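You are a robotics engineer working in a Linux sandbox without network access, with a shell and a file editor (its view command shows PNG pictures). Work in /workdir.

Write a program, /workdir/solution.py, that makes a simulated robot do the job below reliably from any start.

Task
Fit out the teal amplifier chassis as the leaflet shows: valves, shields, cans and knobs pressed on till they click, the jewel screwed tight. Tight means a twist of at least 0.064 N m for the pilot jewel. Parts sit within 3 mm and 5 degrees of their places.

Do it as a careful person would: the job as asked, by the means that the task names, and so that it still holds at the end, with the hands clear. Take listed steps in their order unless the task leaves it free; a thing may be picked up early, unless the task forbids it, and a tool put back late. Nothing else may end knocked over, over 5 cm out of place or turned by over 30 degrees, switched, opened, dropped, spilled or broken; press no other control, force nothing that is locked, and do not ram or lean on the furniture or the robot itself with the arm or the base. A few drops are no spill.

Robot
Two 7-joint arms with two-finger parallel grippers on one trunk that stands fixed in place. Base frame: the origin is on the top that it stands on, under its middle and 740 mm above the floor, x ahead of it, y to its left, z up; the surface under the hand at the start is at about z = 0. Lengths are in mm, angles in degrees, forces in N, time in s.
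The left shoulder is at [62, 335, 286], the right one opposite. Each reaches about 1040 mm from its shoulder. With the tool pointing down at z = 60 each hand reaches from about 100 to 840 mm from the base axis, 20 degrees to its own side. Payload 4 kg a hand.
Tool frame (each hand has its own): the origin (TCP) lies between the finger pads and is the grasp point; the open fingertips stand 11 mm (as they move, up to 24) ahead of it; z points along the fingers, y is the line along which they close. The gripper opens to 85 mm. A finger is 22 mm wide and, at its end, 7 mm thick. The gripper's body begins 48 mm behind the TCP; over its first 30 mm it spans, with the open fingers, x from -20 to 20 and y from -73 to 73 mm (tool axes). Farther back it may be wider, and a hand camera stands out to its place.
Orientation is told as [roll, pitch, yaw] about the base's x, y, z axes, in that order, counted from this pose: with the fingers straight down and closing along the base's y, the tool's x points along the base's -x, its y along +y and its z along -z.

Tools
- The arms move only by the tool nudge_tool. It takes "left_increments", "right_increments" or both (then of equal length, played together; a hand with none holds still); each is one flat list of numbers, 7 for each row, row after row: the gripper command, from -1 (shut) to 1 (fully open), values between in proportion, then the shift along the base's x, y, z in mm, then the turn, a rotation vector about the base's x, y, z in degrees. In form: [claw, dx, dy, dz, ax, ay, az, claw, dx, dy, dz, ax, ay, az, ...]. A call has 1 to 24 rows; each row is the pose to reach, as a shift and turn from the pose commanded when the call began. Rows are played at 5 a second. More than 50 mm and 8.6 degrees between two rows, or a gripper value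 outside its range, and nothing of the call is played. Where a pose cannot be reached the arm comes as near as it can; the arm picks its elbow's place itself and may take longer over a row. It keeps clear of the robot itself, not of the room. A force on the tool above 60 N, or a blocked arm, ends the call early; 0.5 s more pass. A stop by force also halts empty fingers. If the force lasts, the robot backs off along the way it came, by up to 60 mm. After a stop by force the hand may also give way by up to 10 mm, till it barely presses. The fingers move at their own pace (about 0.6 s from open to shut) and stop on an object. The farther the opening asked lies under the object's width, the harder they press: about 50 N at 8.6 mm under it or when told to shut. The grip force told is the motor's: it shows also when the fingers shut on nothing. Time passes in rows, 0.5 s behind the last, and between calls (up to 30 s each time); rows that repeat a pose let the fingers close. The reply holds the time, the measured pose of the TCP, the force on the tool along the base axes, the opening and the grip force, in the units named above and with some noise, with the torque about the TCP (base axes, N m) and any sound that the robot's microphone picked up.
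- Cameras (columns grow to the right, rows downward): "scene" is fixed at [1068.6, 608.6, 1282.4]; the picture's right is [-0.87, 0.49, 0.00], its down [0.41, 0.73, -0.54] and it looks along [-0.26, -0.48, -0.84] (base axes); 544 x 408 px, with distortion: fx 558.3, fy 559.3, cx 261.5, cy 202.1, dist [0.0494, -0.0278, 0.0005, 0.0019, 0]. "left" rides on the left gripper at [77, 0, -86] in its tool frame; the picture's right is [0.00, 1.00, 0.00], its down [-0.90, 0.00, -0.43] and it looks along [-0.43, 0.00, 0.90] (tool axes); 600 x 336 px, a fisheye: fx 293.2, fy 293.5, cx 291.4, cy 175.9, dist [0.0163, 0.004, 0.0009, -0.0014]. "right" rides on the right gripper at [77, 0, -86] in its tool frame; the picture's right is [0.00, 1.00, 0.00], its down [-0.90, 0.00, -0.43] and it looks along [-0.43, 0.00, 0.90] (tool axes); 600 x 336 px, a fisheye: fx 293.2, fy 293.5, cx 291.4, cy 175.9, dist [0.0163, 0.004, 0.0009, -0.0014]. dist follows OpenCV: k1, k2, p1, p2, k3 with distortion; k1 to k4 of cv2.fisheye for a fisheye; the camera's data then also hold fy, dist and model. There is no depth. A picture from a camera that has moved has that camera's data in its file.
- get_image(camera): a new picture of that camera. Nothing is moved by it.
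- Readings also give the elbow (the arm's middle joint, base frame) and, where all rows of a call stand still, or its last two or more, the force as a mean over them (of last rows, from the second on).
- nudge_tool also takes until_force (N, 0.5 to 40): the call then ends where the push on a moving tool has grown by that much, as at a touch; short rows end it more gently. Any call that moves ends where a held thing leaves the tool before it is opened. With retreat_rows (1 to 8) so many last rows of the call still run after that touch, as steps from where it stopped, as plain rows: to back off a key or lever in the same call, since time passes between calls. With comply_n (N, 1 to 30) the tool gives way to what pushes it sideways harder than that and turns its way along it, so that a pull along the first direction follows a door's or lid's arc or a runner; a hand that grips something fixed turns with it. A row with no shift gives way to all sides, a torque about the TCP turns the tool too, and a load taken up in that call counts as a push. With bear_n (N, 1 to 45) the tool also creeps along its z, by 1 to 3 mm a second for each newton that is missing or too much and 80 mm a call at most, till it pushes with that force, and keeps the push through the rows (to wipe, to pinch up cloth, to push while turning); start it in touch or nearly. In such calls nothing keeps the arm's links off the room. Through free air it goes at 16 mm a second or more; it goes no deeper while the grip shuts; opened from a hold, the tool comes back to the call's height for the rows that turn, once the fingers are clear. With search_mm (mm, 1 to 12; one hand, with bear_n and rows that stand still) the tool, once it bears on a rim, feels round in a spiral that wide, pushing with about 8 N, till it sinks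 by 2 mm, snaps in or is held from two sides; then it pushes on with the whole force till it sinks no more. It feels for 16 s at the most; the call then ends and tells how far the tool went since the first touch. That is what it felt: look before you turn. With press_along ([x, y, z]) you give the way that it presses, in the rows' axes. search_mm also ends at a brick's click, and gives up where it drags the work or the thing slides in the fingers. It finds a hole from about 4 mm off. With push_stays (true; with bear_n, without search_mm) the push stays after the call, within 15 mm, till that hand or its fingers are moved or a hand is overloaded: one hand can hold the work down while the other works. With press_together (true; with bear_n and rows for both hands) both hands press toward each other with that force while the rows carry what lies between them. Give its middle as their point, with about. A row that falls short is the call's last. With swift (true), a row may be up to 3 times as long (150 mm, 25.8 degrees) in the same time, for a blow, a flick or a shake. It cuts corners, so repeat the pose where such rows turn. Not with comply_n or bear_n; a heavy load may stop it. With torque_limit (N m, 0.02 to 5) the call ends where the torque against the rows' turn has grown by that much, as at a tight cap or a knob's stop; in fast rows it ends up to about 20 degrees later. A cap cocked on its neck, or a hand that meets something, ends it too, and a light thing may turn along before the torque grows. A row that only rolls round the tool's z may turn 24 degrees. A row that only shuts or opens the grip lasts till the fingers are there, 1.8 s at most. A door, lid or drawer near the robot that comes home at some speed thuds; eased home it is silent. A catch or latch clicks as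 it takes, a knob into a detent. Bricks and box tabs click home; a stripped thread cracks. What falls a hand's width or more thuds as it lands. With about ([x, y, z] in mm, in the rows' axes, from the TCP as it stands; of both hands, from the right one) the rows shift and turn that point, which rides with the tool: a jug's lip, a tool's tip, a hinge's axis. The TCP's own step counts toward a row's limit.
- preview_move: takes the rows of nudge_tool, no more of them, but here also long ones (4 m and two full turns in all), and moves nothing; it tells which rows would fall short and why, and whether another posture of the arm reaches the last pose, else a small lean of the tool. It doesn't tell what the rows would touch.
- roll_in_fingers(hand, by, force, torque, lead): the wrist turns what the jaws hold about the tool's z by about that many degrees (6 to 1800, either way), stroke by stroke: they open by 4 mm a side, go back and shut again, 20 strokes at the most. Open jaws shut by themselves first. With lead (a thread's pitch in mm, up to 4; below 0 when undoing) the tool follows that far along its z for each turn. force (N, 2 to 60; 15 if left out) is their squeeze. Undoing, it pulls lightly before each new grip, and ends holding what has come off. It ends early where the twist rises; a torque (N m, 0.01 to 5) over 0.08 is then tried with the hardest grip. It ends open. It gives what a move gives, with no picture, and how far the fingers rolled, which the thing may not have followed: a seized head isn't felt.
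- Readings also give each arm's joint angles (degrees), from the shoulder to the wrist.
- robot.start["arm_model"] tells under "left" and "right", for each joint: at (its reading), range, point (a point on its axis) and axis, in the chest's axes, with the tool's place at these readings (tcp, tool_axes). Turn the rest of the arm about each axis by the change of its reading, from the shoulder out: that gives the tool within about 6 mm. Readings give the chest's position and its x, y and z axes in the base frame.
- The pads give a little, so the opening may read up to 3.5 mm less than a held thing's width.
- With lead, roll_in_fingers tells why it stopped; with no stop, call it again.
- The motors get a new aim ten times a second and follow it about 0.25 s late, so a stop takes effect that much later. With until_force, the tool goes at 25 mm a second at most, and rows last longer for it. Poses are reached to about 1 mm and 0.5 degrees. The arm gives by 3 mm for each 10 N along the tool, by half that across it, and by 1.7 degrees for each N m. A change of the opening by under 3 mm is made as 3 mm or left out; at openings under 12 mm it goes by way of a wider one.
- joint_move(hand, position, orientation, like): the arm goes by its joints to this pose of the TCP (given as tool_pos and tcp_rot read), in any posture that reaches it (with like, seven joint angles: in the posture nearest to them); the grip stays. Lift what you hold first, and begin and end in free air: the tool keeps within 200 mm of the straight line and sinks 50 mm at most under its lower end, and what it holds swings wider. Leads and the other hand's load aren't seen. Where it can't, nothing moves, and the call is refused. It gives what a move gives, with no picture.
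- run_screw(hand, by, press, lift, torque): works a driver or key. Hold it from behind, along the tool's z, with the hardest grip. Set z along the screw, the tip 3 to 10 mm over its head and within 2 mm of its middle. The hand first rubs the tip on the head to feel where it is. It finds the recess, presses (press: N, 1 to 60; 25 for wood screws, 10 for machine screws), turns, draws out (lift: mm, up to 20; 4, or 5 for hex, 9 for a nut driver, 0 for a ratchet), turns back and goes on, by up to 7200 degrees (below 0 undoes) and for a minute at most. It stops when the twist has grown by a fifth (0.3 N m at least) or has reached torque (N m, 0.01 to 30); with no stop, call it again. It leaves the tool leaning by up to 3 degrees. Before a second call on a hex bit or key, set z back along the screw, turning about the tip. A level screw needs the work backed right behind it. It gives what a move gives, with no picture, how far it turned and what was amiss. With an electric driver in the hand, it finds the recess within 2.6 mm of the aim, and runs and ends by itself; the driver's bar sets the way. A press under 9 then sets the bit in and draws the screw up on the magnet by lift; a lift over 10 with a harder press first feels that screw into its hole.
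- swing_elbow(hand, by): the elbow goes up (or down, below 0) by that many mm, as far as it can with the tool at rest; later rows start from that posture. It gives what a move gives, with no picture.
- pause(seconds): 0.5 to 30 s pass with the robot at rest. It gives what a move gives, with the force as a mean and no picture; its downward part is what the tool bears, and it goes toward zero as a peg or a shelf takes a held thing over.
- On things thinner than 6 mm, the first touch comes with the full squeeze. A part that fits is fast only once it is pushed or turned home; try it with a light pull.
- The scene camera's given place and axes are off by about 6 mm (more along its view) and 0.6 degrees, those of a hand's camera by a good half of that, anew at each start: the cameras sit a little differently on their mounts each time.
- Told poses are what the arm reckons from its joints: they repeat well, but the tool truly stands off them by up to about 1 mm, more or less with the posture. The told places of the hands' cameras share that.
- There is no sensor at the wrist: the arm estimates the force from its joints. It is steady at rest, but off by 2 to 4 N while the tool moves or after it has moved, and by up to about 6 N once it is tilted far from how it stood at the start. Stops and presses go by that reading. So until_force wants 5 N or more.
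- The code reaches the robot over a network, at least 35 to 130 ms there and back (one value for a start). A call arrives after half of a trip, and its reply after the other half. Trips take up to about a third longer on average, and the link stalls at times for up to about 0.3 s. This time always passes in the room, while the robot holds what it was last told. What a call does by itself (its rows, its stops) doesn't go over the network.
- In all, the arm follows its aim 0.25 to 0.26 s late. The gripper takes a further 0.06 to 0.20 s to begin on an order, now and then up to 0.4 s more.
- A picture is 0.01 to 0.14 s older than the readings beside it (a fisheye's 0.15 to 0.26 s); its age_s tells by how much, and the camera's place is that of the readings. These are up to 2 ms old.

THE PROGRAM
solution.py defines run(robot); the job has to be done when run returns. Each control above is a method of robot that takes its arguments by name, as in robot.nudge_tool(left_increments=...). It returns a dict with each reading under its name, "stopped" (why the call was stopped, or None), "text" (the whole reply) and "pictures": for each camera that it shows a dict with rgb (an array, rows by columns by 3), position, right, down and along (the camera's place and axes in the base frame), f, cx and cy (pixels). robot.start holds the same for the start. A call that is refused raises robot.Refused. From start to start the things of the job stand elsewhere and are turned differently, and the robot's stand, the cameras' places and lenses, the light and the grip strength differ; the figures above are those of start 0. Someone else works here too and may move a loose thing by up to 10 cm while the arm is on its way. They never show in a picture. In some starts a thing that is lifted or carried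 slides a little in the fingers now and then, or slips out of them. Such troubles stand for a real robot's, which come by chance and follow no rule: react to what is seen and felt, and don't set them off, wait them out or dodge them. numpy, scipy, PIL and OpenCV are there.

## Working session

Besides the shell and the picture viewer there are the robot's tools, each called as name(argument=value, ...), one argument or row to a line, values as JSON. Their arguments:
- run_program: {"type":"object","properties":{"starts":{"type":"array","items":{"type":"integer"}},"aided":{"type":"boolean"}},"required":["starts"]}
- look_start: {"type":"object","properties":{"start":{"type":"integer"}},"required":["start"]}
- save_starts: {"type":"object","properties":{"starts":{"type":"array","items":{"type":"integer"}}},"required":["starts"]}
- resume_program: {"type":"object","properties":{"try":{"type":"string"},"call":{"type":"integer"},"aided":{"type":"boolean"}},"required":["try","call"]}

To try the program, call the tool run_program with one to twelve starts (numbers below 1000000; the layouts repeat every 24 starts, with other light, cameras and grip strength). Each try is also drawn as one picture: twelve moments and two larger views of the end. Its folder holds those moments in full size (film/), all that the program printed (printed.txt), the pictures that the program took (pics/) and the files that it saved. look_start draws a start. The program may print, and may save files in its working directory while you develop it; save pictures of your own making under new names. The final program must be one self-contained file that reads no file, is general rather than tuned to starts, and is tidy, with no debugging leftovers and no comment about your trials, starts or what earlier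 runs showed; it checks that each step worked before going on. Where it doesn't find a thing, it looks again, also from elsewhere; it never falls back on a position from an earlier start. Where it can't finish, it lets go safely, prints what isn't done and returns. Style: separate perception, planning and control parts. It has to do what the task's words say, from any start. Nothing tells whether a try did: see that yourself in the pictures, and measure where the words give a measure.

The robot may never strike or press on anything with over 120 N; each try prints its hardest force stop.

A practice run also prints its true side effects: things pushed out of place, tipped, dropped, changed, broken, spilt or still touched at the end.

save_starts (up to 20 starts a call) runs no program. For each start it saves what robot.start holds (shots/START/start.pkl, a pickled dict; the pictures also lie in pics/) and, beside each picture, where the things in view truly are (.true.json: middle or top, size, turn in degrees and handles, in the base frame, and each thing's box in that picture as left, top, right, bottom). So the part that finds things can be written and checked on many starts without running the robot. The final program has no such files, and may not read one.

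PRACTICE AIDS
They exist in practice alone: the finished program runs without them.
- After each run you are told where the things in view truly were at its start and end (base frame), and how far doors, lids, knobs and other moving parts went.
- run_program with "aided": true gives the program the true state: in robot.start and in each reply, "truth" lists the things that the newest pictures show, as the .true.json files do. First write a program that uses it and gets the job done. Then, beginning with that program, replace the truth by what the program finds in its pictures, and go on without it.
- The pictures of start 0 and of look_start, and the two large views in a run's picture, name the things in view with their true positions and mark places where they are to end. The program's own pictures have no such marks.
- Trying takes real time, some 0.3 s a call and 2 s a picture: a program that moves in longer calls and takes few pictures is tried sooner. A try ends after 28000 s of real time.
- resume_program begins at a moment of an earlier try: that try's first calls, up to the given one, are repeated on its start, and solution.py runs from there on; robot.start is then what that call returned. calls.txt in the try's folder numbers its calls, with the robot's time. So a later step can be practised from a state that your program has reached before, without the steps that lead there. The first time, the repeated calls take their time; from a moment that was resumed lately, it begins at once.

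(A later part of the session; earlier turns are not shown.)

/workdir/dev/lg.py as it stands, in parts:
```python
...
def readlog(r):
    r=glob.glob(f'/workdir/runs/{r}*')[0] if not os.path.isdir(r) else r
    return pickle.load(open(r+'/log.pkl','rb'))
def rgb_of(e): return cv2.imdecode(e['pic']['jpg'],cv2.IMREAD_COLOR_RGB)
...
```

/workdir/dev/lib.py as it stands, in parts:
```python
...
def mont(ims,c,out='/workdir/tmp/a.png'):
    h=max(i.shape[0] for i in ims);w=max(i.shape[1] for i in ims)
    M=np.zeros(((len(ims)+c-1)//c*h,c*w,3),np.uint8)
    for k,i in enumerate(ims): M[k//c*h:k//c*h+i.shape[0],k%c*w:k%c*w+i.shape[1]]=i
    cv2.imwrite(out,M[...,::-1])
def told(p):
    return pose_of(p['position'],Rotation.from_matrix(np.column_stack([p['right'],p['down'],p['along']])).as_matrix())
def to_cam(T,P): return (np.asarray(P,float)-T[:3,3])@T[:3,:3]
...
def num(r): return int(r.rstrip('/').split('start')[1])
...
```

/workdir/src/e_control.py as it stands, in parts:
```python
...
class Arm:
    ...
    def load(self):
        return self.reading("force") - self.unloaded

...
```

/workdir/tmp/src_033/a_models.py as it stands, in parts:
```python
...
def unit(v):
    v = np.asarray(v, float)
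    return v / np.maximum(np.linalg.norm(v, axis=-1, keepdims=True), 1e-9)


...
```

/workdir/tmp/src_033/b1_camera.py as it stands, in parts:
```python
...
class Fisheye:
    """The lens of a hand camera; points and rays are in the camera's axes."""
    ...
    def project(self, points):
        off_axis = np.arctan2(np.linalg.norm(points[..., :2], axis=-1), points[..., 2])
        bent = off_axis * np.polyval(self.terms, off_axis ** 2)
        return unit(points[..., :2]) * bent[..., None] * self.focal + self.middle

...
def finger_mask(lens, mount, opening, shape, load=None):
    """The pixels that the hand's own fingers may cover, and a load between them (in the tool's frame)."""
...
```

View /workdir/tmp/a.png

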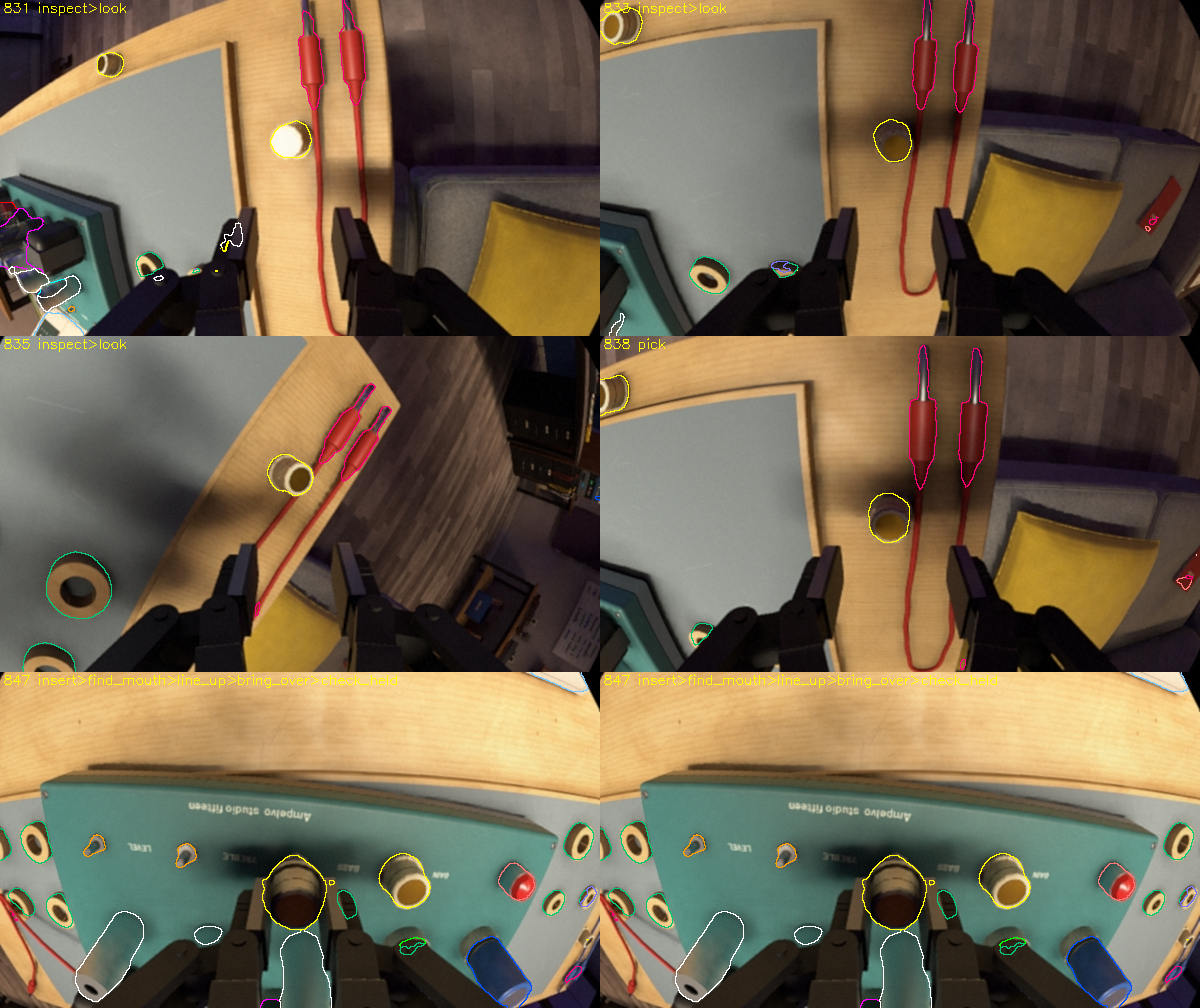

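```bash
cd /workdir; cat src/b1_camera.py src/b2_network.py src/b3_view.py src/b4_fit.py src/c_kinematics.py
```

```text
# ======================================================================================
# Perception
# ======================================================================================

def small_pose(values):
    """A pose from a shift and a rotation vector."""
    return pose_of(values[:3], Rotation.from_rotvec(values[3:], degrees=True).as_matrix())


class Fisheye:
    """The lens of a hand camera; points and rays are in the camera's axes."""

    def __init__(self, picture):
        self.focal = np.array([picture["f"], picture["fy"]])
        self.middle = np.array([picture["cx"], picture["cy"]])
        self.terms = np.append(picture["dist"][::-1], 1)

    def project(self, points):
        off_axis = np.arctan2(np.linalg.norm(points[..., :2], axis=-1), points[..., 2])
        bent = off_axis * np.polyval(self.terms, off_axis ** 2)
        return unit(points[..., :2]) * bent[..., None] * self.focal + self.middle

    def rays(self, pixels):
        flat = (pixels - self.middle) / self.focal
        off_axis = bent = np.linalg.norm(flat, axis=-1, keepdims=True)
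        for _ in range(5):
            off_axis = bent / np.polyval(self.terms, off_axis ** 2)
        return np.concatenate([unit(flat) * np.sin(off_axis), np.cos(off_axis)], axis=-1)


def finger_mask(lens, mount, opening, shape, load=None):
    """The pixels that the hand's own fingers may cover, and a load between them (in the tool's frame)."""
    tip, half = tip_ahead(opening), opening / 2
    blocks = ([(x, half + y, tip - back) for x in (-12, 12) for y, back in ((-0.5, -1), (8, -1), (15, 7), (-0.5, 39), (15, 39))],
              [(x, half + y, tip - back) for x in (-15, 15) for y, back in ((-1, 36), (16, 32), (30, 42), (32, 56), (0, 56))],
              [(x, y, z) for x in (-20, 20) for y, z in ((half - 1, tip - 38), (half + 12, tip - 38), (4, -70), (30, -70))],
              [(x, y, z) for x in (-12, 12) for y, z in ((half + 28, tip - 42), (half, tip - 50), (30, -80),
                                                         (62 + opening / 7, -62 - opening / 5))])
    if load:
        corners = np.array(list(itertools.product((-1, 1), repeat=3)))
        blocks += (apply(load.frame, corners * np.add([load.kind.radius, load.kind.radius, load.kind.length / 2], 4)),)
    mask = np.zeros(shape, np.uint8)
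    for block in blocks:
        for side in (1, -1):
            corners = apply(np.linalg.inv(CAMERA_IN_TOOL @ mount), np.array(block) * [1, side, 1])
            cv2.fillConvexPoly(mask, cv2.convexHull(np.round(lens.project(corners)).astype(np.int32)), 1)
    return cv2.dilate(mask, np.ones((5, 5))) > 0


# The network is a small U-net. A layer adds to its input ("same"), halves the picture ("down") or
# doubles it ("up"), and has so many filters, each of which is used in four quarter turns.
LAYERS = (("same", 8), ("down", 12), ("same", 12), ("down", 16), ("same", 16), ("down", 20), ("same", 20), ("same", 20),
          ("up", 16), ("same", 16), ("up", 12), ("same", 12), ("up", 8), ("same", 8), ("same", 8))
CLASSES = ("background",) + KINDS + ("leaflet", "cloth")


@functools.cache
def network_filters():
    """The filters and biases: of the first layer, of LAYERS, and of the four outputs from coarse to fine."""
    widths = [8] + [width for _, width in LAYERS]
    shapes = [(4, 4, 3, 1, 8)] + [(3, 3, a, 4, b) for a, b in itertools.pairwise(widths)]
    shapes += [(1, 1, width, 4, len(CLASSES) + 3) for width in (20, 16, 12, 8)]
    data, offset, filters = lzma.decompress(base64.b85decode("".join(WEIGHTS.split()))), 0, []
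    for shape in shapes:
        numbers = np.frombuffer(data, "<f4", 1 + shape[-1], offset)
        steps = np.frombuffer(data, np.int8, int(np.prod(shape)), offset + numbers.nbytes)
        offset += numbers.nbytes + steps.nbytes
        copies = [np.rot90(np.roll(steps.reshape(shape) * numbers[0], k, 3), k) for k in range(4)]
        filters.append((np.stack(copies, axis=-1).reshape(*shape[:2], -1, 4 * shape[-1]), np.repeat(numbers[1:], 4)))
    return filters


def convolve(maps, weights, bias, stride=1):
    padded = np.pad(maps, ((1, 1), (1, 1), (0, 0)))
    rows, columns = maps.shape[:2]
    result = np.tile(bias, (rows // stride, columns // stride, 1))
    for i, j in np.ndindex(weights.shape[:2]):
        result += padded[i:i + rows:stride, j:j + columns:stride] @ weights[i, j]
    return result


def read_out(fields):
    """Output fields, each in four quarter turns, as plain levels and, from the last two, the two parts of two arrows."""
    fields = fields.reshape(*fields.shape[:-1], -1, 4)
    arrows = (fields[..., -2:, [0, 3]] - fields[..., -2:, [2, 1]]) / 2
    return np.concatenate([fields[..., :-2, :].mean(axis=-1), arrows[..., 0, :], arrows[..., 1, :]], axis=-1)


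def segment(rgb):
    """For each cell of 2 x 2 pixels: the chance of each class, the way to its thing's middle and that thing's axis."""
    filters = network_filters()
    outputs = iter(filters[-4:])
    maps, skipped, total = convolve((np.sqrt(rgb / np.float32(255)) - 0.6) * 4, *filters[0], stride=2), [], 0
    for (step, _), layer in zip(LAYERS, filters[1:]):
        active = np.maximum(maps, 0)
        if step == "same":
            maps = maps + convolve(active, *layer)
        elif step == "down":
            skipped.append(maps)
            maps = convolve(cv2.resize(active, None, fx=0.5, fy=0.5), *layer)
        else:
            total = cv2.resize(total + active @ read_out(next(outputs)[0][0, 0]), None, fx=2, fy=2)
            maps = skipped.pop() + convolve(active, *layer).repeat(2, axis=0).repeat(2, axis=1)
    weights, bias = next(outputs)
    total += np.maximum(maps, 0) @ read_out(weights[0, 0]) + read_out(bias)
    odds = np.exp(total[..., :-5] - total[..., :-5].max(axis=-1, keepdims=True))
    return odds / odds.sum(axis=-1, keepdims=True), total[..., -4:-2] * 8, total[..., [-2, -1, -5]]


PIXELS_PER_MM = 1.5


@dataclass(eq=False)
class Camera:
    """A hand camera. The mount is its true pose in its told one."""
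    mount: np.ndarray = field(default_factory=lambda: np.eye(4))


@dataclass(eq=False)
class Sighting:
    """A thing in one view: its cells by kind, the ray to its middle and its axis (short where unsure)."""
    view: "View"
    cells: np.ndarray
    local_ray: np.ndarray
    local_axis: np.ndarray

    @property
    def kind(self):
        return KINDS[int(np.argmax(self.cells))]

    @property
    def ray(self):
        return self.view.pose[:3, :3] @ self.local_ray

    @property
    def axis(self):
        return self.view.pose[:3, :3] @ self.local_axis

    def at_height(self, z):
        return self.view.eye + self.ray * (z - self.view.eye[2]) / min(self.ray[2], -0.01)


class View:
    """What the network finds in a hand camera's picture of things that lie at about some distance."""

    def __init__(self, picture, camera, opening, distance, load=None):
        self.camera, self.lens, self.range = camera, Fisheye(picture), 1.7 * distance
        axes = np.column_stack([picture["right"], picture["down"], picture["along"]])
        self.told = pose_of(picture["position"], Rotation.from_matrix(axes).as_matrix())
        rgb = np.ascontiguousarray(picture["rgb"])
        scale = min(PIXELS_PER_MM * distance / picture["f"], 1.4)
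        size = [16 * round(pixels * scale / 16) for pixels in rgb.shape[1::-1]]
        chances, to_middle, axes = segment(cv2.resize(rgb, size, interpolation=cv2.INTER_AREA if scale < 0.9 else cv2.INTER_LINEAR))
        self.cell = 2 * np.divide(rgb.shape[1::-1], size)
        hidden = finger_mask(self.lens, camera.mount, opening, rgb.shape[:2], load) | (cv2.blur(rgb, (5, 5)).max(axis=-1) < 3)
        self.clear = cv2.resize(hidden.astype(np.float32), chances.shape[1::-1], interpolation=cv2.INTER_AREA) == 0
        self.clear[[0, -1]] = self.clear[:, [0, -1]] = False
        cells = np.dstack(np.indices(self.clear.shape)[::-1])
        self.part_chance = chances[..., 1:1 + len(PART_KINDS)].sum(axis=-1)
        fixture_chance = chances[..., 1:1 + len(KINDS)].sum(axis=-1) - self.part_chance
        self.sightings, self.outlines = [], {}
        for loose, chance, usable in ((True, self.part_chance, self.clear),
                                      (False, fixture_chance, self.clear & (self.part_chance < 0.3))):
            inside = usable & (chance > 0.5)
            self.sightings += self._group((cells + to_middle)[inside], chances[inside], axes[inside])
            self.outlines[loose] = self._trace(chance, usable, cells, cells + to_middle)
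        self.percent = np.round(100 * chances).astype(np.uint8)

    @property
    def pose(self):
        return self.told @ self.camera.mount

    @property
    def eye(self):
        return self.pose[:3, 3]

    def _rays(self, cells):
        return self.lens.rays((cells + 0.5) * self.cell - 0.5)

    def _group(self, votes, chances, axes):
        """Things are where many cells agree on a middle."""
        margin = 12
        heap = np.zeros(np.add(self.clear.shape, 2 * margin), np.float32)
        np.add.at(heap, tuple(np.clip(np.round(votes[:, ::-1]).astype(int) + margin, 0, np.subtract(heap.shape, 1)).T), 1)
        heap = cv2.GaussianBlur(heap, (0, 0), 2)
        peaks = np.argwhere((heap == cv2.dilate(heap, np.ones((9, 9)))) & (heap > 0.35))[:, ::-1] - margin
        if not len(peaks):
            return []
        distances = np.linalg.norm(votes[:, None] - peaks, axis=-1)
        sightings = []
        for k in range(len(peaks)):
            members = (distances.argmin(axis=1) == k) & (distances[:, k] < 7)
            if members.sum() >= 12:
                ray = self._rays(np.median(votes[members], axis=0))
                to_ray = turn(np.cross(UP, ray), angle_between(UP, ray))
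                sightings.append(Sighting(self, chances[members, 1:1 + len(KINDS)].sum(axis=0), ray,
                                          to_ray @ axes[members].mean(axis=0)))
        return sightings

    def _trace(self, chance, usable, cells, votes):
        """Rays to where the chance passes one half, and to the middle of the thing that each point belongs to."""
        points, middles = [], []
        for a, b in itertools.permutations((slice(1, None), slice(None, -1))):
            for inner, outer in ((a, b), ((slice(None), a), (slice(None), b))):
                edge = usable[inner] & usable[outer] & (chance[inner] > 0.5) & (chance[outer] <= 0.5)
                share = (chance[inner][edge] - 0.5) / (chance[inner][edge] - chance[outer][edge])
                points.append(cells[inner][edge] + share[:, None] * (cells[outer][edge] - cells[inner][edge]))
                middles.append(votes[inner][edge])
        return self._rays(np.concatenate(points)), self._rays(np.concatenate(middles))

    def sample(self, values, points):
        """A map's values where points appear, and whether each point is within range and in the picture's clear part."""
        local = (np.asarray(points) - self.eye) @ self.pose[:3, :3]
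        cells = np.clip((self.lens.project(local) + 0.5) / self.cell, 0, np.subtract(self.clear.shape[::-1], 1)).astype(int)
        rows, columns = cells[..., 1], cells[..., 0]
        return values[rows, columns], self.clear[rows, columns] & (np.linalg.norm(local, axis=-1) < self.range)

    def chance_of(self, name):
        return self.percent[..., CLASSES.index(name)] / np.float32(100)

    def outline_near(self, body, reach, most=70):
        """Rays (camera axes) of the outline points that belong to a body and lie within reach of its outline."""
        rays, middles = self.outlines[body.kind in PART_KINDS]
        local = body.moved(np.linalg.inv(self.pose))
        rays = rays[np.linalg.norm(middles * np.linalg.norm(local.centre) - local.centre, axis=1)
                    < reach + 6 + body.kind.length / 6]
        rays = rays[abs(outline_gap(local, np.zeros(3), rays)) < reach]
        return rays[np.linspace(0, len(rays) - 1, min(len(rays), most)).astype(int)]


def outline_gap(body, eyes, rays):
    """How far each ray passes outside a body's outline; below 0 it meets the body."""
    around = np.linspace(0, 2 * np.pi, 32, endpoint=False)
    across = unit(np.cross(rays, body.axis + 1e-6))
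    lengthwise = np.cross(rays, across)
    foot = body.at(0) - eyes
    beside = dot(across, foot)[:, None] * np.cos(around) + dot(lengthwise, foot)[:, None] * np.sin(around)
    rise = (lengthwise @ body.axis)[:, None] * np.sin(around)
    girth = np.sqrt(np.maximum(1 - rise ** 2, 0))
    extents = [functools.reduce(np.maximum, (height * rise + radius * girth for height, radius in piece))
               for piece in body.kind.pieces]
    return np.min([-(beside + extent).min(axis=1) for extent in extents], axis=0)


Fit = collections.namedtuple("Fit", "values explained covariance")


def fit_outlines(build, spread, views, reaches=(6, 2.5)):
    """Fit the values, from zero, for which the bodies of build(values) match the outlines in the views.

    The spread tells how far each value is expected to be from zero. The fit tells how many outline points it explains.
    """
    fit = Fit(np.zeros(len(spread)), 0, None)
    for reach in reaches:
        traced = [[view.outline_near(body, reach) for view in views] for body in build(fit.values)]
        count = sum(len(rays) for per_view in traced for rays in per_view)

        def misfit(trial):
            bodies, poses = build(trial), [view.pose for view in views]
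            gaps = [outline_gap(body, np.repeat([pose[:3, 3] for pose in poses], [len(rays) for rays in per_view], axis=0),
                                np.concatenate([rays @ pose[:3, :3].T for rays, pose in zip(per_view, poses)]))
                    for body, per_view in zip(bodies, traced)]
            gaps = np.concatenate(gaps) / (reach / 5)
            return np.concatenate([np.sign(gaps) * np.sqrt(np.log1p(gaps ** 2)) * reach / 5, trial / spread])

        if count < 8:
            return Fit(fit.values, 0, None)
        result = least_squares(misfit, fit.values, x_scale=spread, ftol=1e-3, max_nfev=12)
        fit = Fit(result.x, int(np.sum(abs(result.fun[:count]) < 0.7)), np.linalg.inv(result.jac.T @ result.jac))
    return fit


def fit_body(body, views, spread=(6, 6, 6, 20, 20), **options):
    """A body fitted to its outlines, and the number of points that it explains."""
    frame = frame_along(body.axis)

    def build(values):
        return [Body(body.kind, body.centre + values[:3], unit(frame @ [*np.radians(values[3:]), 1]))]

    fit = fit_outlines(build, np.array(spread, float), views, **options)
    return build(fit.values)[0], fit.explained


def meeting_point(sightings):
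    """The point nearest to the sightings' rays, and its largest distance from one of them."""
    across = np.array([np.eye(3) - np.outer(s.ray, s.ray) for s in sightings])
    eyes = np.array([s.view.eye for s in sightings])
    point = np.linalg.lstsq(across.sum(axis=0), np.einsum("nij,nj->i", across, eyes), rcond=None)[0]
    return point, np.linalg.norm(np.einsum("nij,nj->ni", across, point - eyes), axis=1).max()


def match_sightings(sightings):
    """Group the sightings of one thing from different views, the best borne out groups first."""
    eyes, rays = np.array([s.view.eye for s in sightings]), np.array([s.ray for s in sightings])
    shares = unit([s.cells for s in sightings])
    groups = []
    for i, j in itertools.combinations(range(len(sightings)), 2):
        if shares[i] @ shares[j] < 0.4 or sightings[i].view is sightings[j].view or angle_between(rays[i], rays[j]) < 10:
            continue
        point, miss = meeting_point([sightings[i], sightings[j]])
        if miss < 5 and 0 < point[2] < 125:
            misses = np.linalg.norm(np.cross(point - eyes, rays), axis=1)
            near = [k for k in np.argsort(-misses) if misses[k] < 8 and shares[k] @ (shares[i] + shares[j]) > 0.6]
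            group = list({sightings[k].view: k for k in near}.values())
            groups.append((np.sum(1 - misses[group] / 12) - max(point[2] - 35, 0) / 200, group))
    free, result = set(range(len(sightings))), []
    for _, group in sorted(groups, reverse=True):
        if len(group) > 1 and free.issuperset(group):
            free -= set(group)
            result.append([sightings[k] for k in group])
    return result


def body_from(group, views):
    """The body that a group of sightings shows; its `sureness` tells how clear it is which end is its foot."""
    kind = KINDS[int(np.argmax(sum(s.cells for s in group)))]
    centre, voted = meeting_point(group)[0], sum(s.axis for s in group)
    start = Body(kind, centre, unit(voted))
    if np.linalg.norm(voted) < 0.75 * len(group):
        trials = [start] + [Body(kind, centre, turn(UP, yaw)[:, 0]) for yaw in range(0, 180, 20)]
        start = max(trials, key=lambda trial: sum(len(view.outline_near(trial, 2.5, 1000)) for view in views))
    body, explained = fit_body(start, views)
    if body.axis @ voted < 0:
        body, explained = fit_body(Body(kind, body.centre, -body.axis), views)
    body.sureness, body.evidence = float(body.axis @ voted), explained
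    return body


def find_layout(template, views):
    """The level pose in which most of a template's bodies are sighted, and how many of them are."""
    heights = {body.kind: body.centre[2] for body in template}
    sightings = [s for view in views for s in view.sightings if s.kind in heights and s.ray[2] < -0.45]
    if len(sightings) < 2:
        return None, 0
    points = np.array([s.at_height(heights[s.kind])[:2] for s in sightings])
    own = np.array([body.centre[:2] for body in template])
    alike = np.array([[s.kind is body.kind for body in template] for s in sightings])
    best = (0, None, None)
    for yaw in range(0, 360, 2):
        origins = (points[:, None] - own @ turn(UP, yaw)[:2, :2].T)[alike]
        support = np.maximum(1 - np.sum((origins[:, None] - origins) ** 2, axis=-1) / 14 ** 2, 0)
        k = np.argmax(support.sum(axis=1))
        if support[k].sum() > best[0]:
            best = (support[k].sum(), level_pose(*np.average(origins, 0, support[k]), yaw), support[k] > 0)
    return best[1], len(set(np.nonzero(alike)[1][best[2]]))


def fit_layout(pose, template, views, reaches=(8, 4, 2)):
    """A template's level pose, refined, and the number of outline points that it explains."""
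    def build(values):
        return [body.moved(pose @ level_pose(*values)) for body in template]

    fit = fit_outlines(build, np.array([5, 5, 2]), views, reaches)
    return pose @ level_pose(*fit.values), fit.explained


class Tracker:
    """A Kalman filter for the chassis' level pose and the mounts of the two cameras, fed with close views of the chassis.

    A view tells where its camera is in relation to the chassis. The arm's own reckoning is a little off, differently
    in each posture, and the chassis creeps as it is worked on.
    """

    MOUNT_SPREAD, ARM_SPREAD = np.repeat((4, 0.8), 3), np.repeat((0.6, 0.18), 3)
    CREEP, NUDGE = 0.1, 5.0

    def __init__(self, cameras):
        self.cameras = cameras
        self.covariance = np.diag(np.concatenate([np.zeros(3), self.MOUNT_SPREAD, self.MOUNT_SPREAD]) ** 2)

    def loosen(self, distance):
        """Allow for the chassis having moved by about some distance."""
        self.covariance[:3, :3] += np.diag([distance, distance, distance / 4]) ** 2

    def correct(self, chassis, landmarks, view, reaches):
        """The chassis' pose after taking in a view; the cameras' mounts are corrected on the way."""
        seen = np.linalg.inv(view.pose) @ chassis

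        def build(values):
            return [body.moved(view.pose @ np.linalg.inv(small_pose(values)) @ seen) for body in landmarks]

        fit = fit_outlines(build, 1.5 * self.MOUNT_SPREAD, [view], reaches)
        if fit.explained < 50:
            return chassis
        effect = np.zeros((6, 3))
        effect[:3, :2], effect[:3, 2], effect[3:, 2] = seen[:3, :2], np.radians(np.cross(seen[:3, 3], seen[:3, 2])), seen[:3, 2]
        effect = np.hstack([-effect] + [np.eye(6) * (camera is view.camera) for camera in self.cameras])
        noise = fit.covariance + np.diag(self.ARM_SPREAD ** 2)
        self.loosen(self.CREEP)
        gain = self.covariance @ effect.T @ np.linalg.inv(effect @ self.covariance @ effect.T + noise)
        self.covariance -= gain @ effect @ self.covariance
        shift, *corrections = np.split(gain @ fit.values, (3, 9))
        for camera, correction in zip(self.cameras, corrections):
            camera.mount = camera.mount @ small_pose(correction)
        return chassis @ level_pose(*shift)


def centred_in_hand(body, tool):
    """A body in the tool's frame, once the closing fingers have drawn it to their middle."""
    local = body.moved(np.linalg.inv(tool))
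    return Body(body.kind, local.centre * [1, 0, 1], unit(local.axis * ([0, 1, 0] if abs(local.axis[1]) > 0.7 else [1, 0, 1])))


def find_slide(part, view):
    """How far a held part has slid down from where it is thought to be; 0 unless the view shows that clearly."""
    drops = np.arange(-2, 27, 2)
    support = np.array([len(view.outline_near(Body(part.kind, part.centre - UP * drop, part.axis), 1.8, 1000)) for drop in drops])
    lower = drops >= 4
    return drops[lower][np.argmax(support[lower])] if support[lower].max() > 1.3 * support[~lower].max() + 15 else 0


# ======================================================================================
# Planning
# ======================================================================================

SHOULDERS = {"left": np.array([61.0, 333.0, 286.0]), "right": np.array([61.0, -333.0, 286.0])}
UPPER_ARM, FOREARM, WRIST_TO_TCP = 421.0, 314.3, 309.5
LONGEST_REACH = 728.0


class Posture:
    """The elbow-up posture of an arm for one tool pose or many.

    `least_bend` is what is left of the wrist's bend wherever the elbow swings; at zero the wrist may turn inside out.
    """

    def __init__(self, side, poses):
        z = poses[..., :3, 2]
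        self.wrist = poses[..., :3, 3] - WRIST_TO_TCP * z
        span = self.wrist - SHOULDERS[side]
        self.reach = np.linalg.norm(span, axis=-1)
        along = np.clip((UPPER_ARM ** 2 - FOREARM ** 2 + self.reach ** 2) / (2 * self.reach), 0, UPPER_ARM)
        level = unit(np.cross(UP, span))
        self.elbow = (SHOULDERS[side] + along[..., None] * unit(span)
                      + np.sqrt(UPPER_ARM ** 2 - along ** 2)[..., None] * np.cross(unit(span), level))
        forearm = unit(self.wrist - self.elbow)
        hinge = unit(np.cross(forearm, z))
        back = -poses[..., :3, 1]
        self.stoop = np.degrees(np.arcsin(dot(self.elbow - SHOULDERS[side], np.cross(level, UP)) / UPPER_ARM))
        self.sense = np.sign(SHOULDERS[side][1])
        self.ahead, self.across, self.heading = span[..., 0], -self.sense * poses[..., 1, 3], heading_of(span)
        self.fold = angle_between(self.elbow - SHOULDERS[side], forearm)
        self.swing = np.degrees(np.arctan2(dot(np.cross(level, hinge), forearm), dot(level, hinge)))
        self.bend = angle_between(forearm, z)
        self.least_bend = angle_between(span, z) - angle_between(span, forearm)
        self.twist = np.degrees(np.arctan2(dot(np.cross(hinge, back), z), dot(hinge, back)))

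    @property
    def joints(self):
        return np.stack([-self.sense * self.heading, self.stoop, 0 * self.stoop, self.fold, self.sense * self.swing,
                         self.bend, self.sense * self.twist], axis=-1)

    @property
    def ease(self):
        """Distance from the nearest limit, in degrees or thirds of a centimetre; below 0 is out of reach."""
        return np.min([(LONGEST_REACH - self.reach) / 3, (self.ahead - 90) / 3, (330 - self.across) / 3, self.stoop - 14,
                       135 - self.fold, 113 - self.bend, self.least_bend - 8, 168 - abs(self.twist)], axis=0)


def hand_spheres(opening, held=None):
    """Spheres (x, y, z, radius) in the tool frame that fill the fingers, the rest of the hand and what it holds."""
    tip, half = tip_ahead(opening), opening / 2
    finger = [(x, half + y, tip - 0.5, 0.5) for x in (-10.5, 0, 10.5) for y in (0.5, 6.5)]
    finger += [(x, half + 3.5, tip - back, 3.5) for x in (-7.5, 0, 7.5) for back in (4, 11, 18, 26, 34)]
    finger += [(x, half + 9.5, tip - back, 3.5) for x in (-6, 6) for back in (11, 20, 30)]
    finger += [(x, half + 7, tip - 45, 7) for x in (-10, 10)] + [(x, half + 19, tip - 48, 7) for x in (-6, 6)]
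    knuckle, rocker = np.array([half + 19, tip - 48]), np.array([50 + opening / 7.5, -66 - opening / 4])
    finger += [(x, *(knuckle + share * (rocker - knuckle)), 8 + 2 * share) for x in (-6, 6) for share in (0.25, 0.5, 0.75, 1)]
    finger += [(x, (half + 7) * (1 - share) + 13 * share, (tip - 45) * (1 - share) - 80 * share, 7)
               for x in (-12, 12) for share in (0.25, 0.5)]
    rest = [(0, y, -69, 21) for y in (-20, 0, 20)] + [(0, y, -92, 21) for y in (-26, 26)]
    rest += [(0, 0, -z, 40) for z in (128, 160, 195)] + [(0, 0, -z, 47) for z in (235, 275, 310)]
    rest += [(-46, y, -z, 13) for y in (-9, 9) for z in (95, 116)] + [(52, 0, -118, 13)]
    rest += [(x, y, -z, 14) for y in (-6, 6) for x, z in ((73, 102), (84, 96), (80, 114), (91, 108))]
    rest += [(66, y, -157, 19) for y in (-30, 0, 30)]
    spheres = finger + [(x, -y, z, r) for x, y, z, r in finger] + [(x, y, z, r + 4) for x, y, z, r in rest]
    if held:
        radius, length = held.kind.radius, held.kind.length
        spheres += [(*centre, radius) for centre in held.at(np.linspace(0.6 * radius, length - 0.6 * radius, 7))]
    return np.array(spheres)


def is_open_above(poses, spheres, obstacles):
    """For each tool pose, whether nothing hangs over the hand, so that it can come and go straight from above."""
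    return np.all([obstacles.gap(shifted(poses, UP * rise), spheres, 8) > rise / 40 for rise in range(40, 241, 40)], axis=0)


def arm_gap(side, poses, spheres, obstacles, enough=15.0):
    """For each tool pose, the least distance of the hand's spheres and of the arm from the obstacles."""
    posture = Posture(side, poses)
    gaps = [obstacles.gap(poses, spheres, enough)]
    for end, radius in ((posture.wrist, 62), (SHOULDERS[side], 78)):
        limb = posture.elbow[..., None, :] + np.arange(0, 0.81, 0.1)[:, None] * (end - posture.elbow)[..., None, :]
        gaps.append(obstacles.distances(limb, radius, enough).min(axis=-1))
    return np.min(gaps, axis=0)
```

```bash
cd /workdir/dev; cat lib.py label.py mkdata.py; ls ../data ../nets; cat tr.sh
```

```text
import glob,sys,pickle,os,time
for _f in sorted(glob.glob('/workdir/src/*.py')): exec(compile(open(_f).read(),_f,'exec'))
def mont(ims,c,out='/workdir/tmp/a.png'):
    h=max(i.shape[0] for i in ims);w=max(i.shape[1] for i in ims)
    M=np.zeros(((len(ims)+c-1)//c*h,c*w,3),np.uint8)
    for k,i in enumerate(ims): M[k//c*h:k//c*h+i.shape[0],k%c*w:k%c*w+i.shape[1]]=i
    cv2.imwrite(out,M[...,::-1])
def told(p):
    return pose_of(p['position'],Rotation.from_matrix(np.column_stack([p['right'],p['down'],p['along']])).as_matrix())
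def to_cam(T,P): return (np.asarray(P,float)-T[:3,3])@T[:3,:3]
LENS=Fisheye(dict(f=293.2,fy=293.5,cx=291.4,cy=175.9,dist=np.array([0.0163,0.004,0.0009,-0.0014])))
def proj(T,P): return LENS.project(to_cam(T,P))
def num(r): return int(r.rstrip('/').split('start')[1])
BYNAME={k.name:k for k in KINDS}
def hd(a,t=90): return np.array([np.cos(np.radians(a))*np.sin(np.radians(t)),np.sin(np.radians(a))*np.sin(np.radians(t)),np.cos(np.radians(t))])
"""renders id maps for pictures from a scene of Bodies"""
from lib import *
RAYS=LENS.rays(np.stack(np.meshgrid(np.arange(600.),np.arange(336.)),-1))
LEAF,CLOTH=len(KINDS)+1,len(KINDS)+2
CLOTHP=pickle.load(open('/workdir/tmp/cloth.pkl','rb'))
SOCKET_WALL={BIG_SOCKET:Kind('w',(((0,16.5),(11.9,16.5)),)),SMALL_SOCKET:Kind('w',(((0,11.2),(7.9,11.2)),))}
def cast(body,d):
    """depth of rays d from the origin on a body given in the camera frame"""
    a=body.axis;o=-body.at(0);oh=o@a;dh=d@a;op=o-oh*a;dp=d-dh[:,None]*a
    A0=dot(dp,dp);B0=dp@op;C0=op@op;best=np.full(len(d),np.inf)
    with np.errstate(all='ignore'):
        for piece in body.kind.pieces:
            for h,r in(piece[0],piece[-1]):
                t=(h-oh)/dh;ok=(t>0)&(A0*t*t+2*B0*t+C0<r*r);best=np.where(ok&(t<best),t,best)
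            for (h0,r0),(h1,r1) in zip(piece,piece[1:]):
                k=(r1-r0)/(h1-h0);R=r0+k*(oh-h0);A=A0-(k*dh)**2;B=B0-R*k*dh;C=C0-R*R;s=np.sqrt(B*B-A*C)
                for t in((-B-s)/A,(-B+s)/A):
                    h=oh+t*dh;ok=(t>0)&(h>=h0)&(h<=h1);best=np.where(ok&(t<best),t,best)
    return best
def cast_box(pose,half,d):
    o=-pose[:3,3]@pose[:3,:3];e=(d@pose[:3,:3]).astype('f4')
    with np.errstate(all='ignore'):
        a=(np.float32(-np.array(half)-o))/e;b=np.float32(np.array(half)-o)/e
    lo=np.minimum(a,b).max(-1);hi=np.maximum(a,b).min(-1);return np.where((lo<hi)&(lo>0),lo,np.inf)
def fixed_bodies(chassis,mat):
    B=[m.moved(chassis) for m in MOUNTS.values()]
    for x in(-115,-40):
        for y in(-335,-260,260,335): B.append(standing(BIG_RING if y<0 or (x,y)==(-115,260) else SMALL_RING,[mat[0]+x,mat[1]+y,12]))
    for x,ys in((481,(474,446,409,381)),(821,(480,452)),(820,(-432,-460))):
        B+=[Body(LEAD_PLUG,np.array([x-39.5+mat[0]-640,y+mat[1]-10,7.3]),np.array([1.,0,0])) for y in ys]
    return B
def local_frame(d):
    return Rotation.from_rotvec(unit(np.cross(UP,d))*np.arccos(d[2])).as_matrix()
def render(T,rgb,bodies,chassis,mat,leaf,fingers,unsure=()):
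    inv=np.linalg.inv(T);ids=np.zeros((336,600),'u1');depth=np.full((336,600),np.inf)
    for m,h in list(CHASSIS_BOXES[:1])+[(m,(h[0],11,h[2])) for m,h in CHASSIS_BOXES[1:]]+[((m[0],m[1],m[2]-1),(h[0]-5,21,h[2]-5)) for m,h in CHASSIS_BOXES[1:]]:
        depth=np.minimum(depth,cast_box(inv@chassis@pose_of(m,np.eye(3)),h,RAYS))
    depth=np.minimum(depth,cast_box(inv@pose_of([*mat,5.5],np.eye(3)),(158,379,6),RAYS))
    table=[[0]*8,[LEAF]+[0]*7,[CLOTH]+[0]*7]
    L=inv@pose_of([leaf[0],leaf[1],0],turn(UP,leaf[2])@turn([0,1,0],-28))@pose_of([0,0,148.5],np.eye(3))
    t=cast_box(L,(.5,211,148.5),RAYS);m=t<depth;depth[m]=t[m];ids[m]=1
    q=to_cam(T,CLOTHP+[mat[0]-640,mat[1]-10,0]);q=q[unit(q)[:,2]>.2]
    if len(q)>50:
        hull=np.zeros((336,600),'u1');cv2.fillConvexPoly(hull,cv2.convexHull(LENS.project(q).astype('i4')),1)
        dc=np.linalg.norm(q,axis=1).min()+30;k=int(293*22/dc)*2+1;K=cv2.getStructuringElement(2,(k,k))
        f=cv2.blur(rgb,(3,3)).astype('f4')+4;o=cv2.morphologyEx(((f[...,0]>1.7*f[...,1])&(f[...,0]>2.1*f[...,2])).astype('u1'),cv2.MORPH_CLOSE,np.ones((5,5)))
        big=cv2.dilate(hull,K)>0;m=big&((cv2.erode(hull,K)>0)|(o>0))&(dc<depth)
        ids[big&(ids==0)&((f.mean(-1)<45)|(cv2.dilate(m.astype('u1'),np.ones((5,5)))>0)|(hull>0))]=255;ids[m]=2;depth[m&(hull>0)]=dc+40
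    walls=[Body(SOCKET_WALL[b.kind],b.centre-UP*(SOCKET_WALL[b.kind].length/2+.1)) for b in bodies if b.kind in SOCKET_WALL]
    for b0 in walls+list(bodies):
        b=b0.moved(inv);dist=np.linalg.norm(b.centre);d=b.centre/dist;R=np.hypot(b.kind.length/2,b.kind.radius)
        if d[2]<.1 or dist<R: continue
        c=LENS.project(b.centre);w=np.arcsin(R/dist)*293*1.35+2
        x0,x1,y0,y1=int(max(c[0]-w,0)),int(min(c[0]+w+1,600)),int(max(c[1]-w,0)),int(min(c[1]+w+1,336))
        if x0>=x1 or y0>=y1: continue
        t=cast(b,RAYS[y0:y1,x0:x1].reshape(-1,3)).reshape(y1-y0,x1-x0);m=t<depth[y0:y1,x0:x1]
        if not m.any(): continue
        depth[y0:y1,x0:x1][m]=t[m]
        if b.kind.name=='w': ids[y0:y1,x0:x1][m]=0;continue
        if b0 in unsure: continue
        ids[y0:y1,x0:x1][m]=len(table);table.append([KINDS.index(b.kind)+1,*c,*(b.axis@local_frame(d)),dist,m.sum()])
    for b in unsure:
        q=to_cam(T,b.centre)
        if unit(q)[2]>.1: cv2.circle(ids,tuple(LENS.project(q).astype(int).tolist()),int(293*(np.hypot(b.kind.length/2,b.kind.radius)+5)/np.linalg.norm(q)),255,-1)
    ids[fingers]=255
    return ids,np.array(table,'f4')
PAL=np.array([[0,0,0],[255,0,0],[255,0,255],[0,255,255],[255,255,255],[0,80,255],[255,255,0],[255,120,120],[0,255,0],[150,255,0],[255,160,0],[200,0,255],[0,200,120],[120,120,255],[255,0,120],[120,200,255],[255,200,200]],'u1')
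def show(rgb,ids,table,s=1):
    im=cv2.resize(rgb,None,fx=s,fy=s,interpolation=cv2.INTER_CUBIC);I=cv2.resize(ids,None,fx=s,fy=s,interpolation=cv2.INTER_NEAREST_EXACT)
    e=(I!=cv2.erode(I,np.ones((3,3))))&(I>0);cls=np.zeros(256,int);cls[:len(table)]=table[:,0]
    im[e]=np.where((I[e]==255)[:,None],128,PAL[cls[I[e]]]);return im
"""labelled pictures of collection runs -> data/<run>.pkl"""
from label import *
shift=pickle.load(open('/workdir/tmp/matshift.pkl','rb'));leaf=pickle.load(open('/workdir/tmp/leaflet.pkl','rb'))
def pack(rgb,ids,table):
    return (cv2.imencode('.jpg',rgb[...,::-1],[cv2.IMWRITE_JPEG_QUALITY,97,cv2.IMWRITE_JPEG_SAMPLING_FACTOR,cv2.IMWRITE_JPEG_SAMPLING_FACTOR_444])[1],cv2.imencode('.png',ids)[1],table)
def unpack(s): return cv2.imdecode(s[0],1)[...,::-1],cv2.imdecode(s[1],0),s[2]
if __name__=='__main__':
    S=pickle.load(open('/workdir/tmp/scenes.pkl','rb'));os.makedirs('/workdir/data',exist_ok=True)
    for r in sys.argv[1:]:
        n=num(r)%24;sh=pickle.load(open(r+'/shots.pkl','rb'));c=pickle.load(open(r+'/cal.pkl','rb'));mat=np.add((640,10),shift[n])
        B=[Body(BYNAME[k],np.array(p,float),a) for k,p,a,_ in S[n]];un=[b for b,s in zip(B,S[n]) if not s[3]];B+=fixed_bodies(c['chassis'],mat);out=[]
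        for i,s in enumerate(sh):
            M=c['mount'][s['side']];T=c['poses'][i] if 'poses' in c else told(s)@M
            out.append(pack(s['rgb'],*render(T,s['rgb'],B,c['chassis'],mat,leaf[n],finger_mask(LENS,M,s['width'],(336,600)),un)))
        pickle.dump(out,open(f'/workdir/data/{os.path.basename(r)}.pkl','wb'))
../data:
010_start0.pkl
010_start1.pkl
011_start10.pkl
011_start11.pkl
011_start12.pkl
011_start2.pkl
011_start3.pkl
011_start4.pkl
011_start5.pkl
011_start6.pkl
011_start7.pkl
011_start8.pkl
011_start9.pkl
012_start13.pkl
012_start14.pkl
012_start15.pkl
012_start16.pkl
012_start17.pkl
012_start18.pkl
012_start19.pkl
012_start20.pkl
012_start21.pkl
012_start22.pkl
012_start23.pkl
025_start25.pkl
025_start26.pkl
026_start26.pkl
026_start29.pkl
027_start48.pkl
027_start49.pkl
027_start50.pkl
027_start51.pkl
027_start52.pkl
027_start53.pkl
027_start54.pkl
027_start55.pkl
027_start56.pkl
027_start57.pkl
027_start58.pkl
027_start60.pkl
032_start59.pkl
032_start61.pkl
032_start62.pkl
032_start63.pkl
032_start64.pkl
032_start65.pkl
032_start66.pkl
032_start67.pkl
032_start68.pkl
032_start69.pkl
032_start70.pkl
032_start71.pkl
033_start72.pkl
033_start73.pkl
033_start74.pkl
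033_start75.pkl
033_start76.pkl
033_start77.pkl
033_start78.pkl
033_start79.pkl
033_start80.pkl
033_start81.pkl
033_start82.pkl
033_start83.pkl

../nets:
n1.pkl
n2.log
n2.pkl
n2b.pkl
n3.log
n3.pkl
n3b.pkl
n4.log
n4.pkl
n4a.pkl
n5.log
n5.pkl
n6.log
n6.pkl
n7.log
n7.pkl
z_n6.py
z_n7.py
#!/bin/bash
export MALLOC_MMAP_THRESHOLD_=1000000000 MALLOC_TRIM_THRESHOLD_=1000000000 MALLOC_ARENA_MAX=1
cd /workdir; exec nice -n 10 python3 dev/train.py "$@" > "${1%.pkl}.log" 2>&1
```

```bash
cd /workdir/dev; cat > ortho.py <<'E'
from lg import *
shift=pickle.load(open('/workdir/tmp/matshift.pkl','rb'))
def ortho(run,x0=400,x1=860,y0=-520,y1=540,s=1,z=2.5):
    D=readlog(run);n=num(glob.glob(f'/workdir/runs/{run}*')[0])%24;P=[e for e in D['log'] if 'pic' in e]
    M={e['side']:e['mount'] for e in P}
    X,Y=np.meshgrid(np.arange(x0,x1,1/s),np.arange(y0,y1,1/s),indexing='ij');G=np.dstack([X+shift[n][0],Y+shift[n][1],0*X+z])
    best=np.full(X.shape,-9.);out=np.zeros(X.shape+(3,),'u1')
    for e in P[:24]:
        T=told(e['pic'])@M[e['side']];L=Fisheye(e['pic']);q=to_cam(T,G);px=L.project(q).astype('f4');d=G-T[:3,3]
        m=finger_mask(L,M[e['side']],e['width'],(336,600)).astype('u1')
        ok=(cv2.remap(1-m,px[...,0],px[...,1],0)>0)&(q[...,2]>0);sc=np.where(ok,-unit(d)[...,2]-np.linalg.norm(d,axis=-1)/2000,-9)
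        im=cv2.remap(rgb_of(e),px[...,0],px[...,1],cv2.INTER_CUBIC);k=sc>best;out[k]=im[k];best[k]=sc[k]
    return out
if __name__=='__main__':
    ims=[]
    for r in sys.argv[1:]:
        im=ortho(r);im=np.concatenate([im[:,:170],im[:,-220:]],1);cv2.putText(im,str(int(r.split('start')[1])%24),(3,14),0,.5,(0,255,255),2);ims.append(im)
    mont(ims,4)
E
python3 ortho.py 043_start96 043_start97 043_start98 043_start99 043_start100 043_start101 033_start78 033_start79 033_start80 033_start81 033_start82 033_start83; cp ../tmp/a.png ../tmp/b.png; python3 ortho.py 042_start84 042_start85 042_start86 042_start87 042_start88 042_start89 043_start90 043_start91 043_start92 043_start93 043_start94 043_start95
```

```text
(no output)
```

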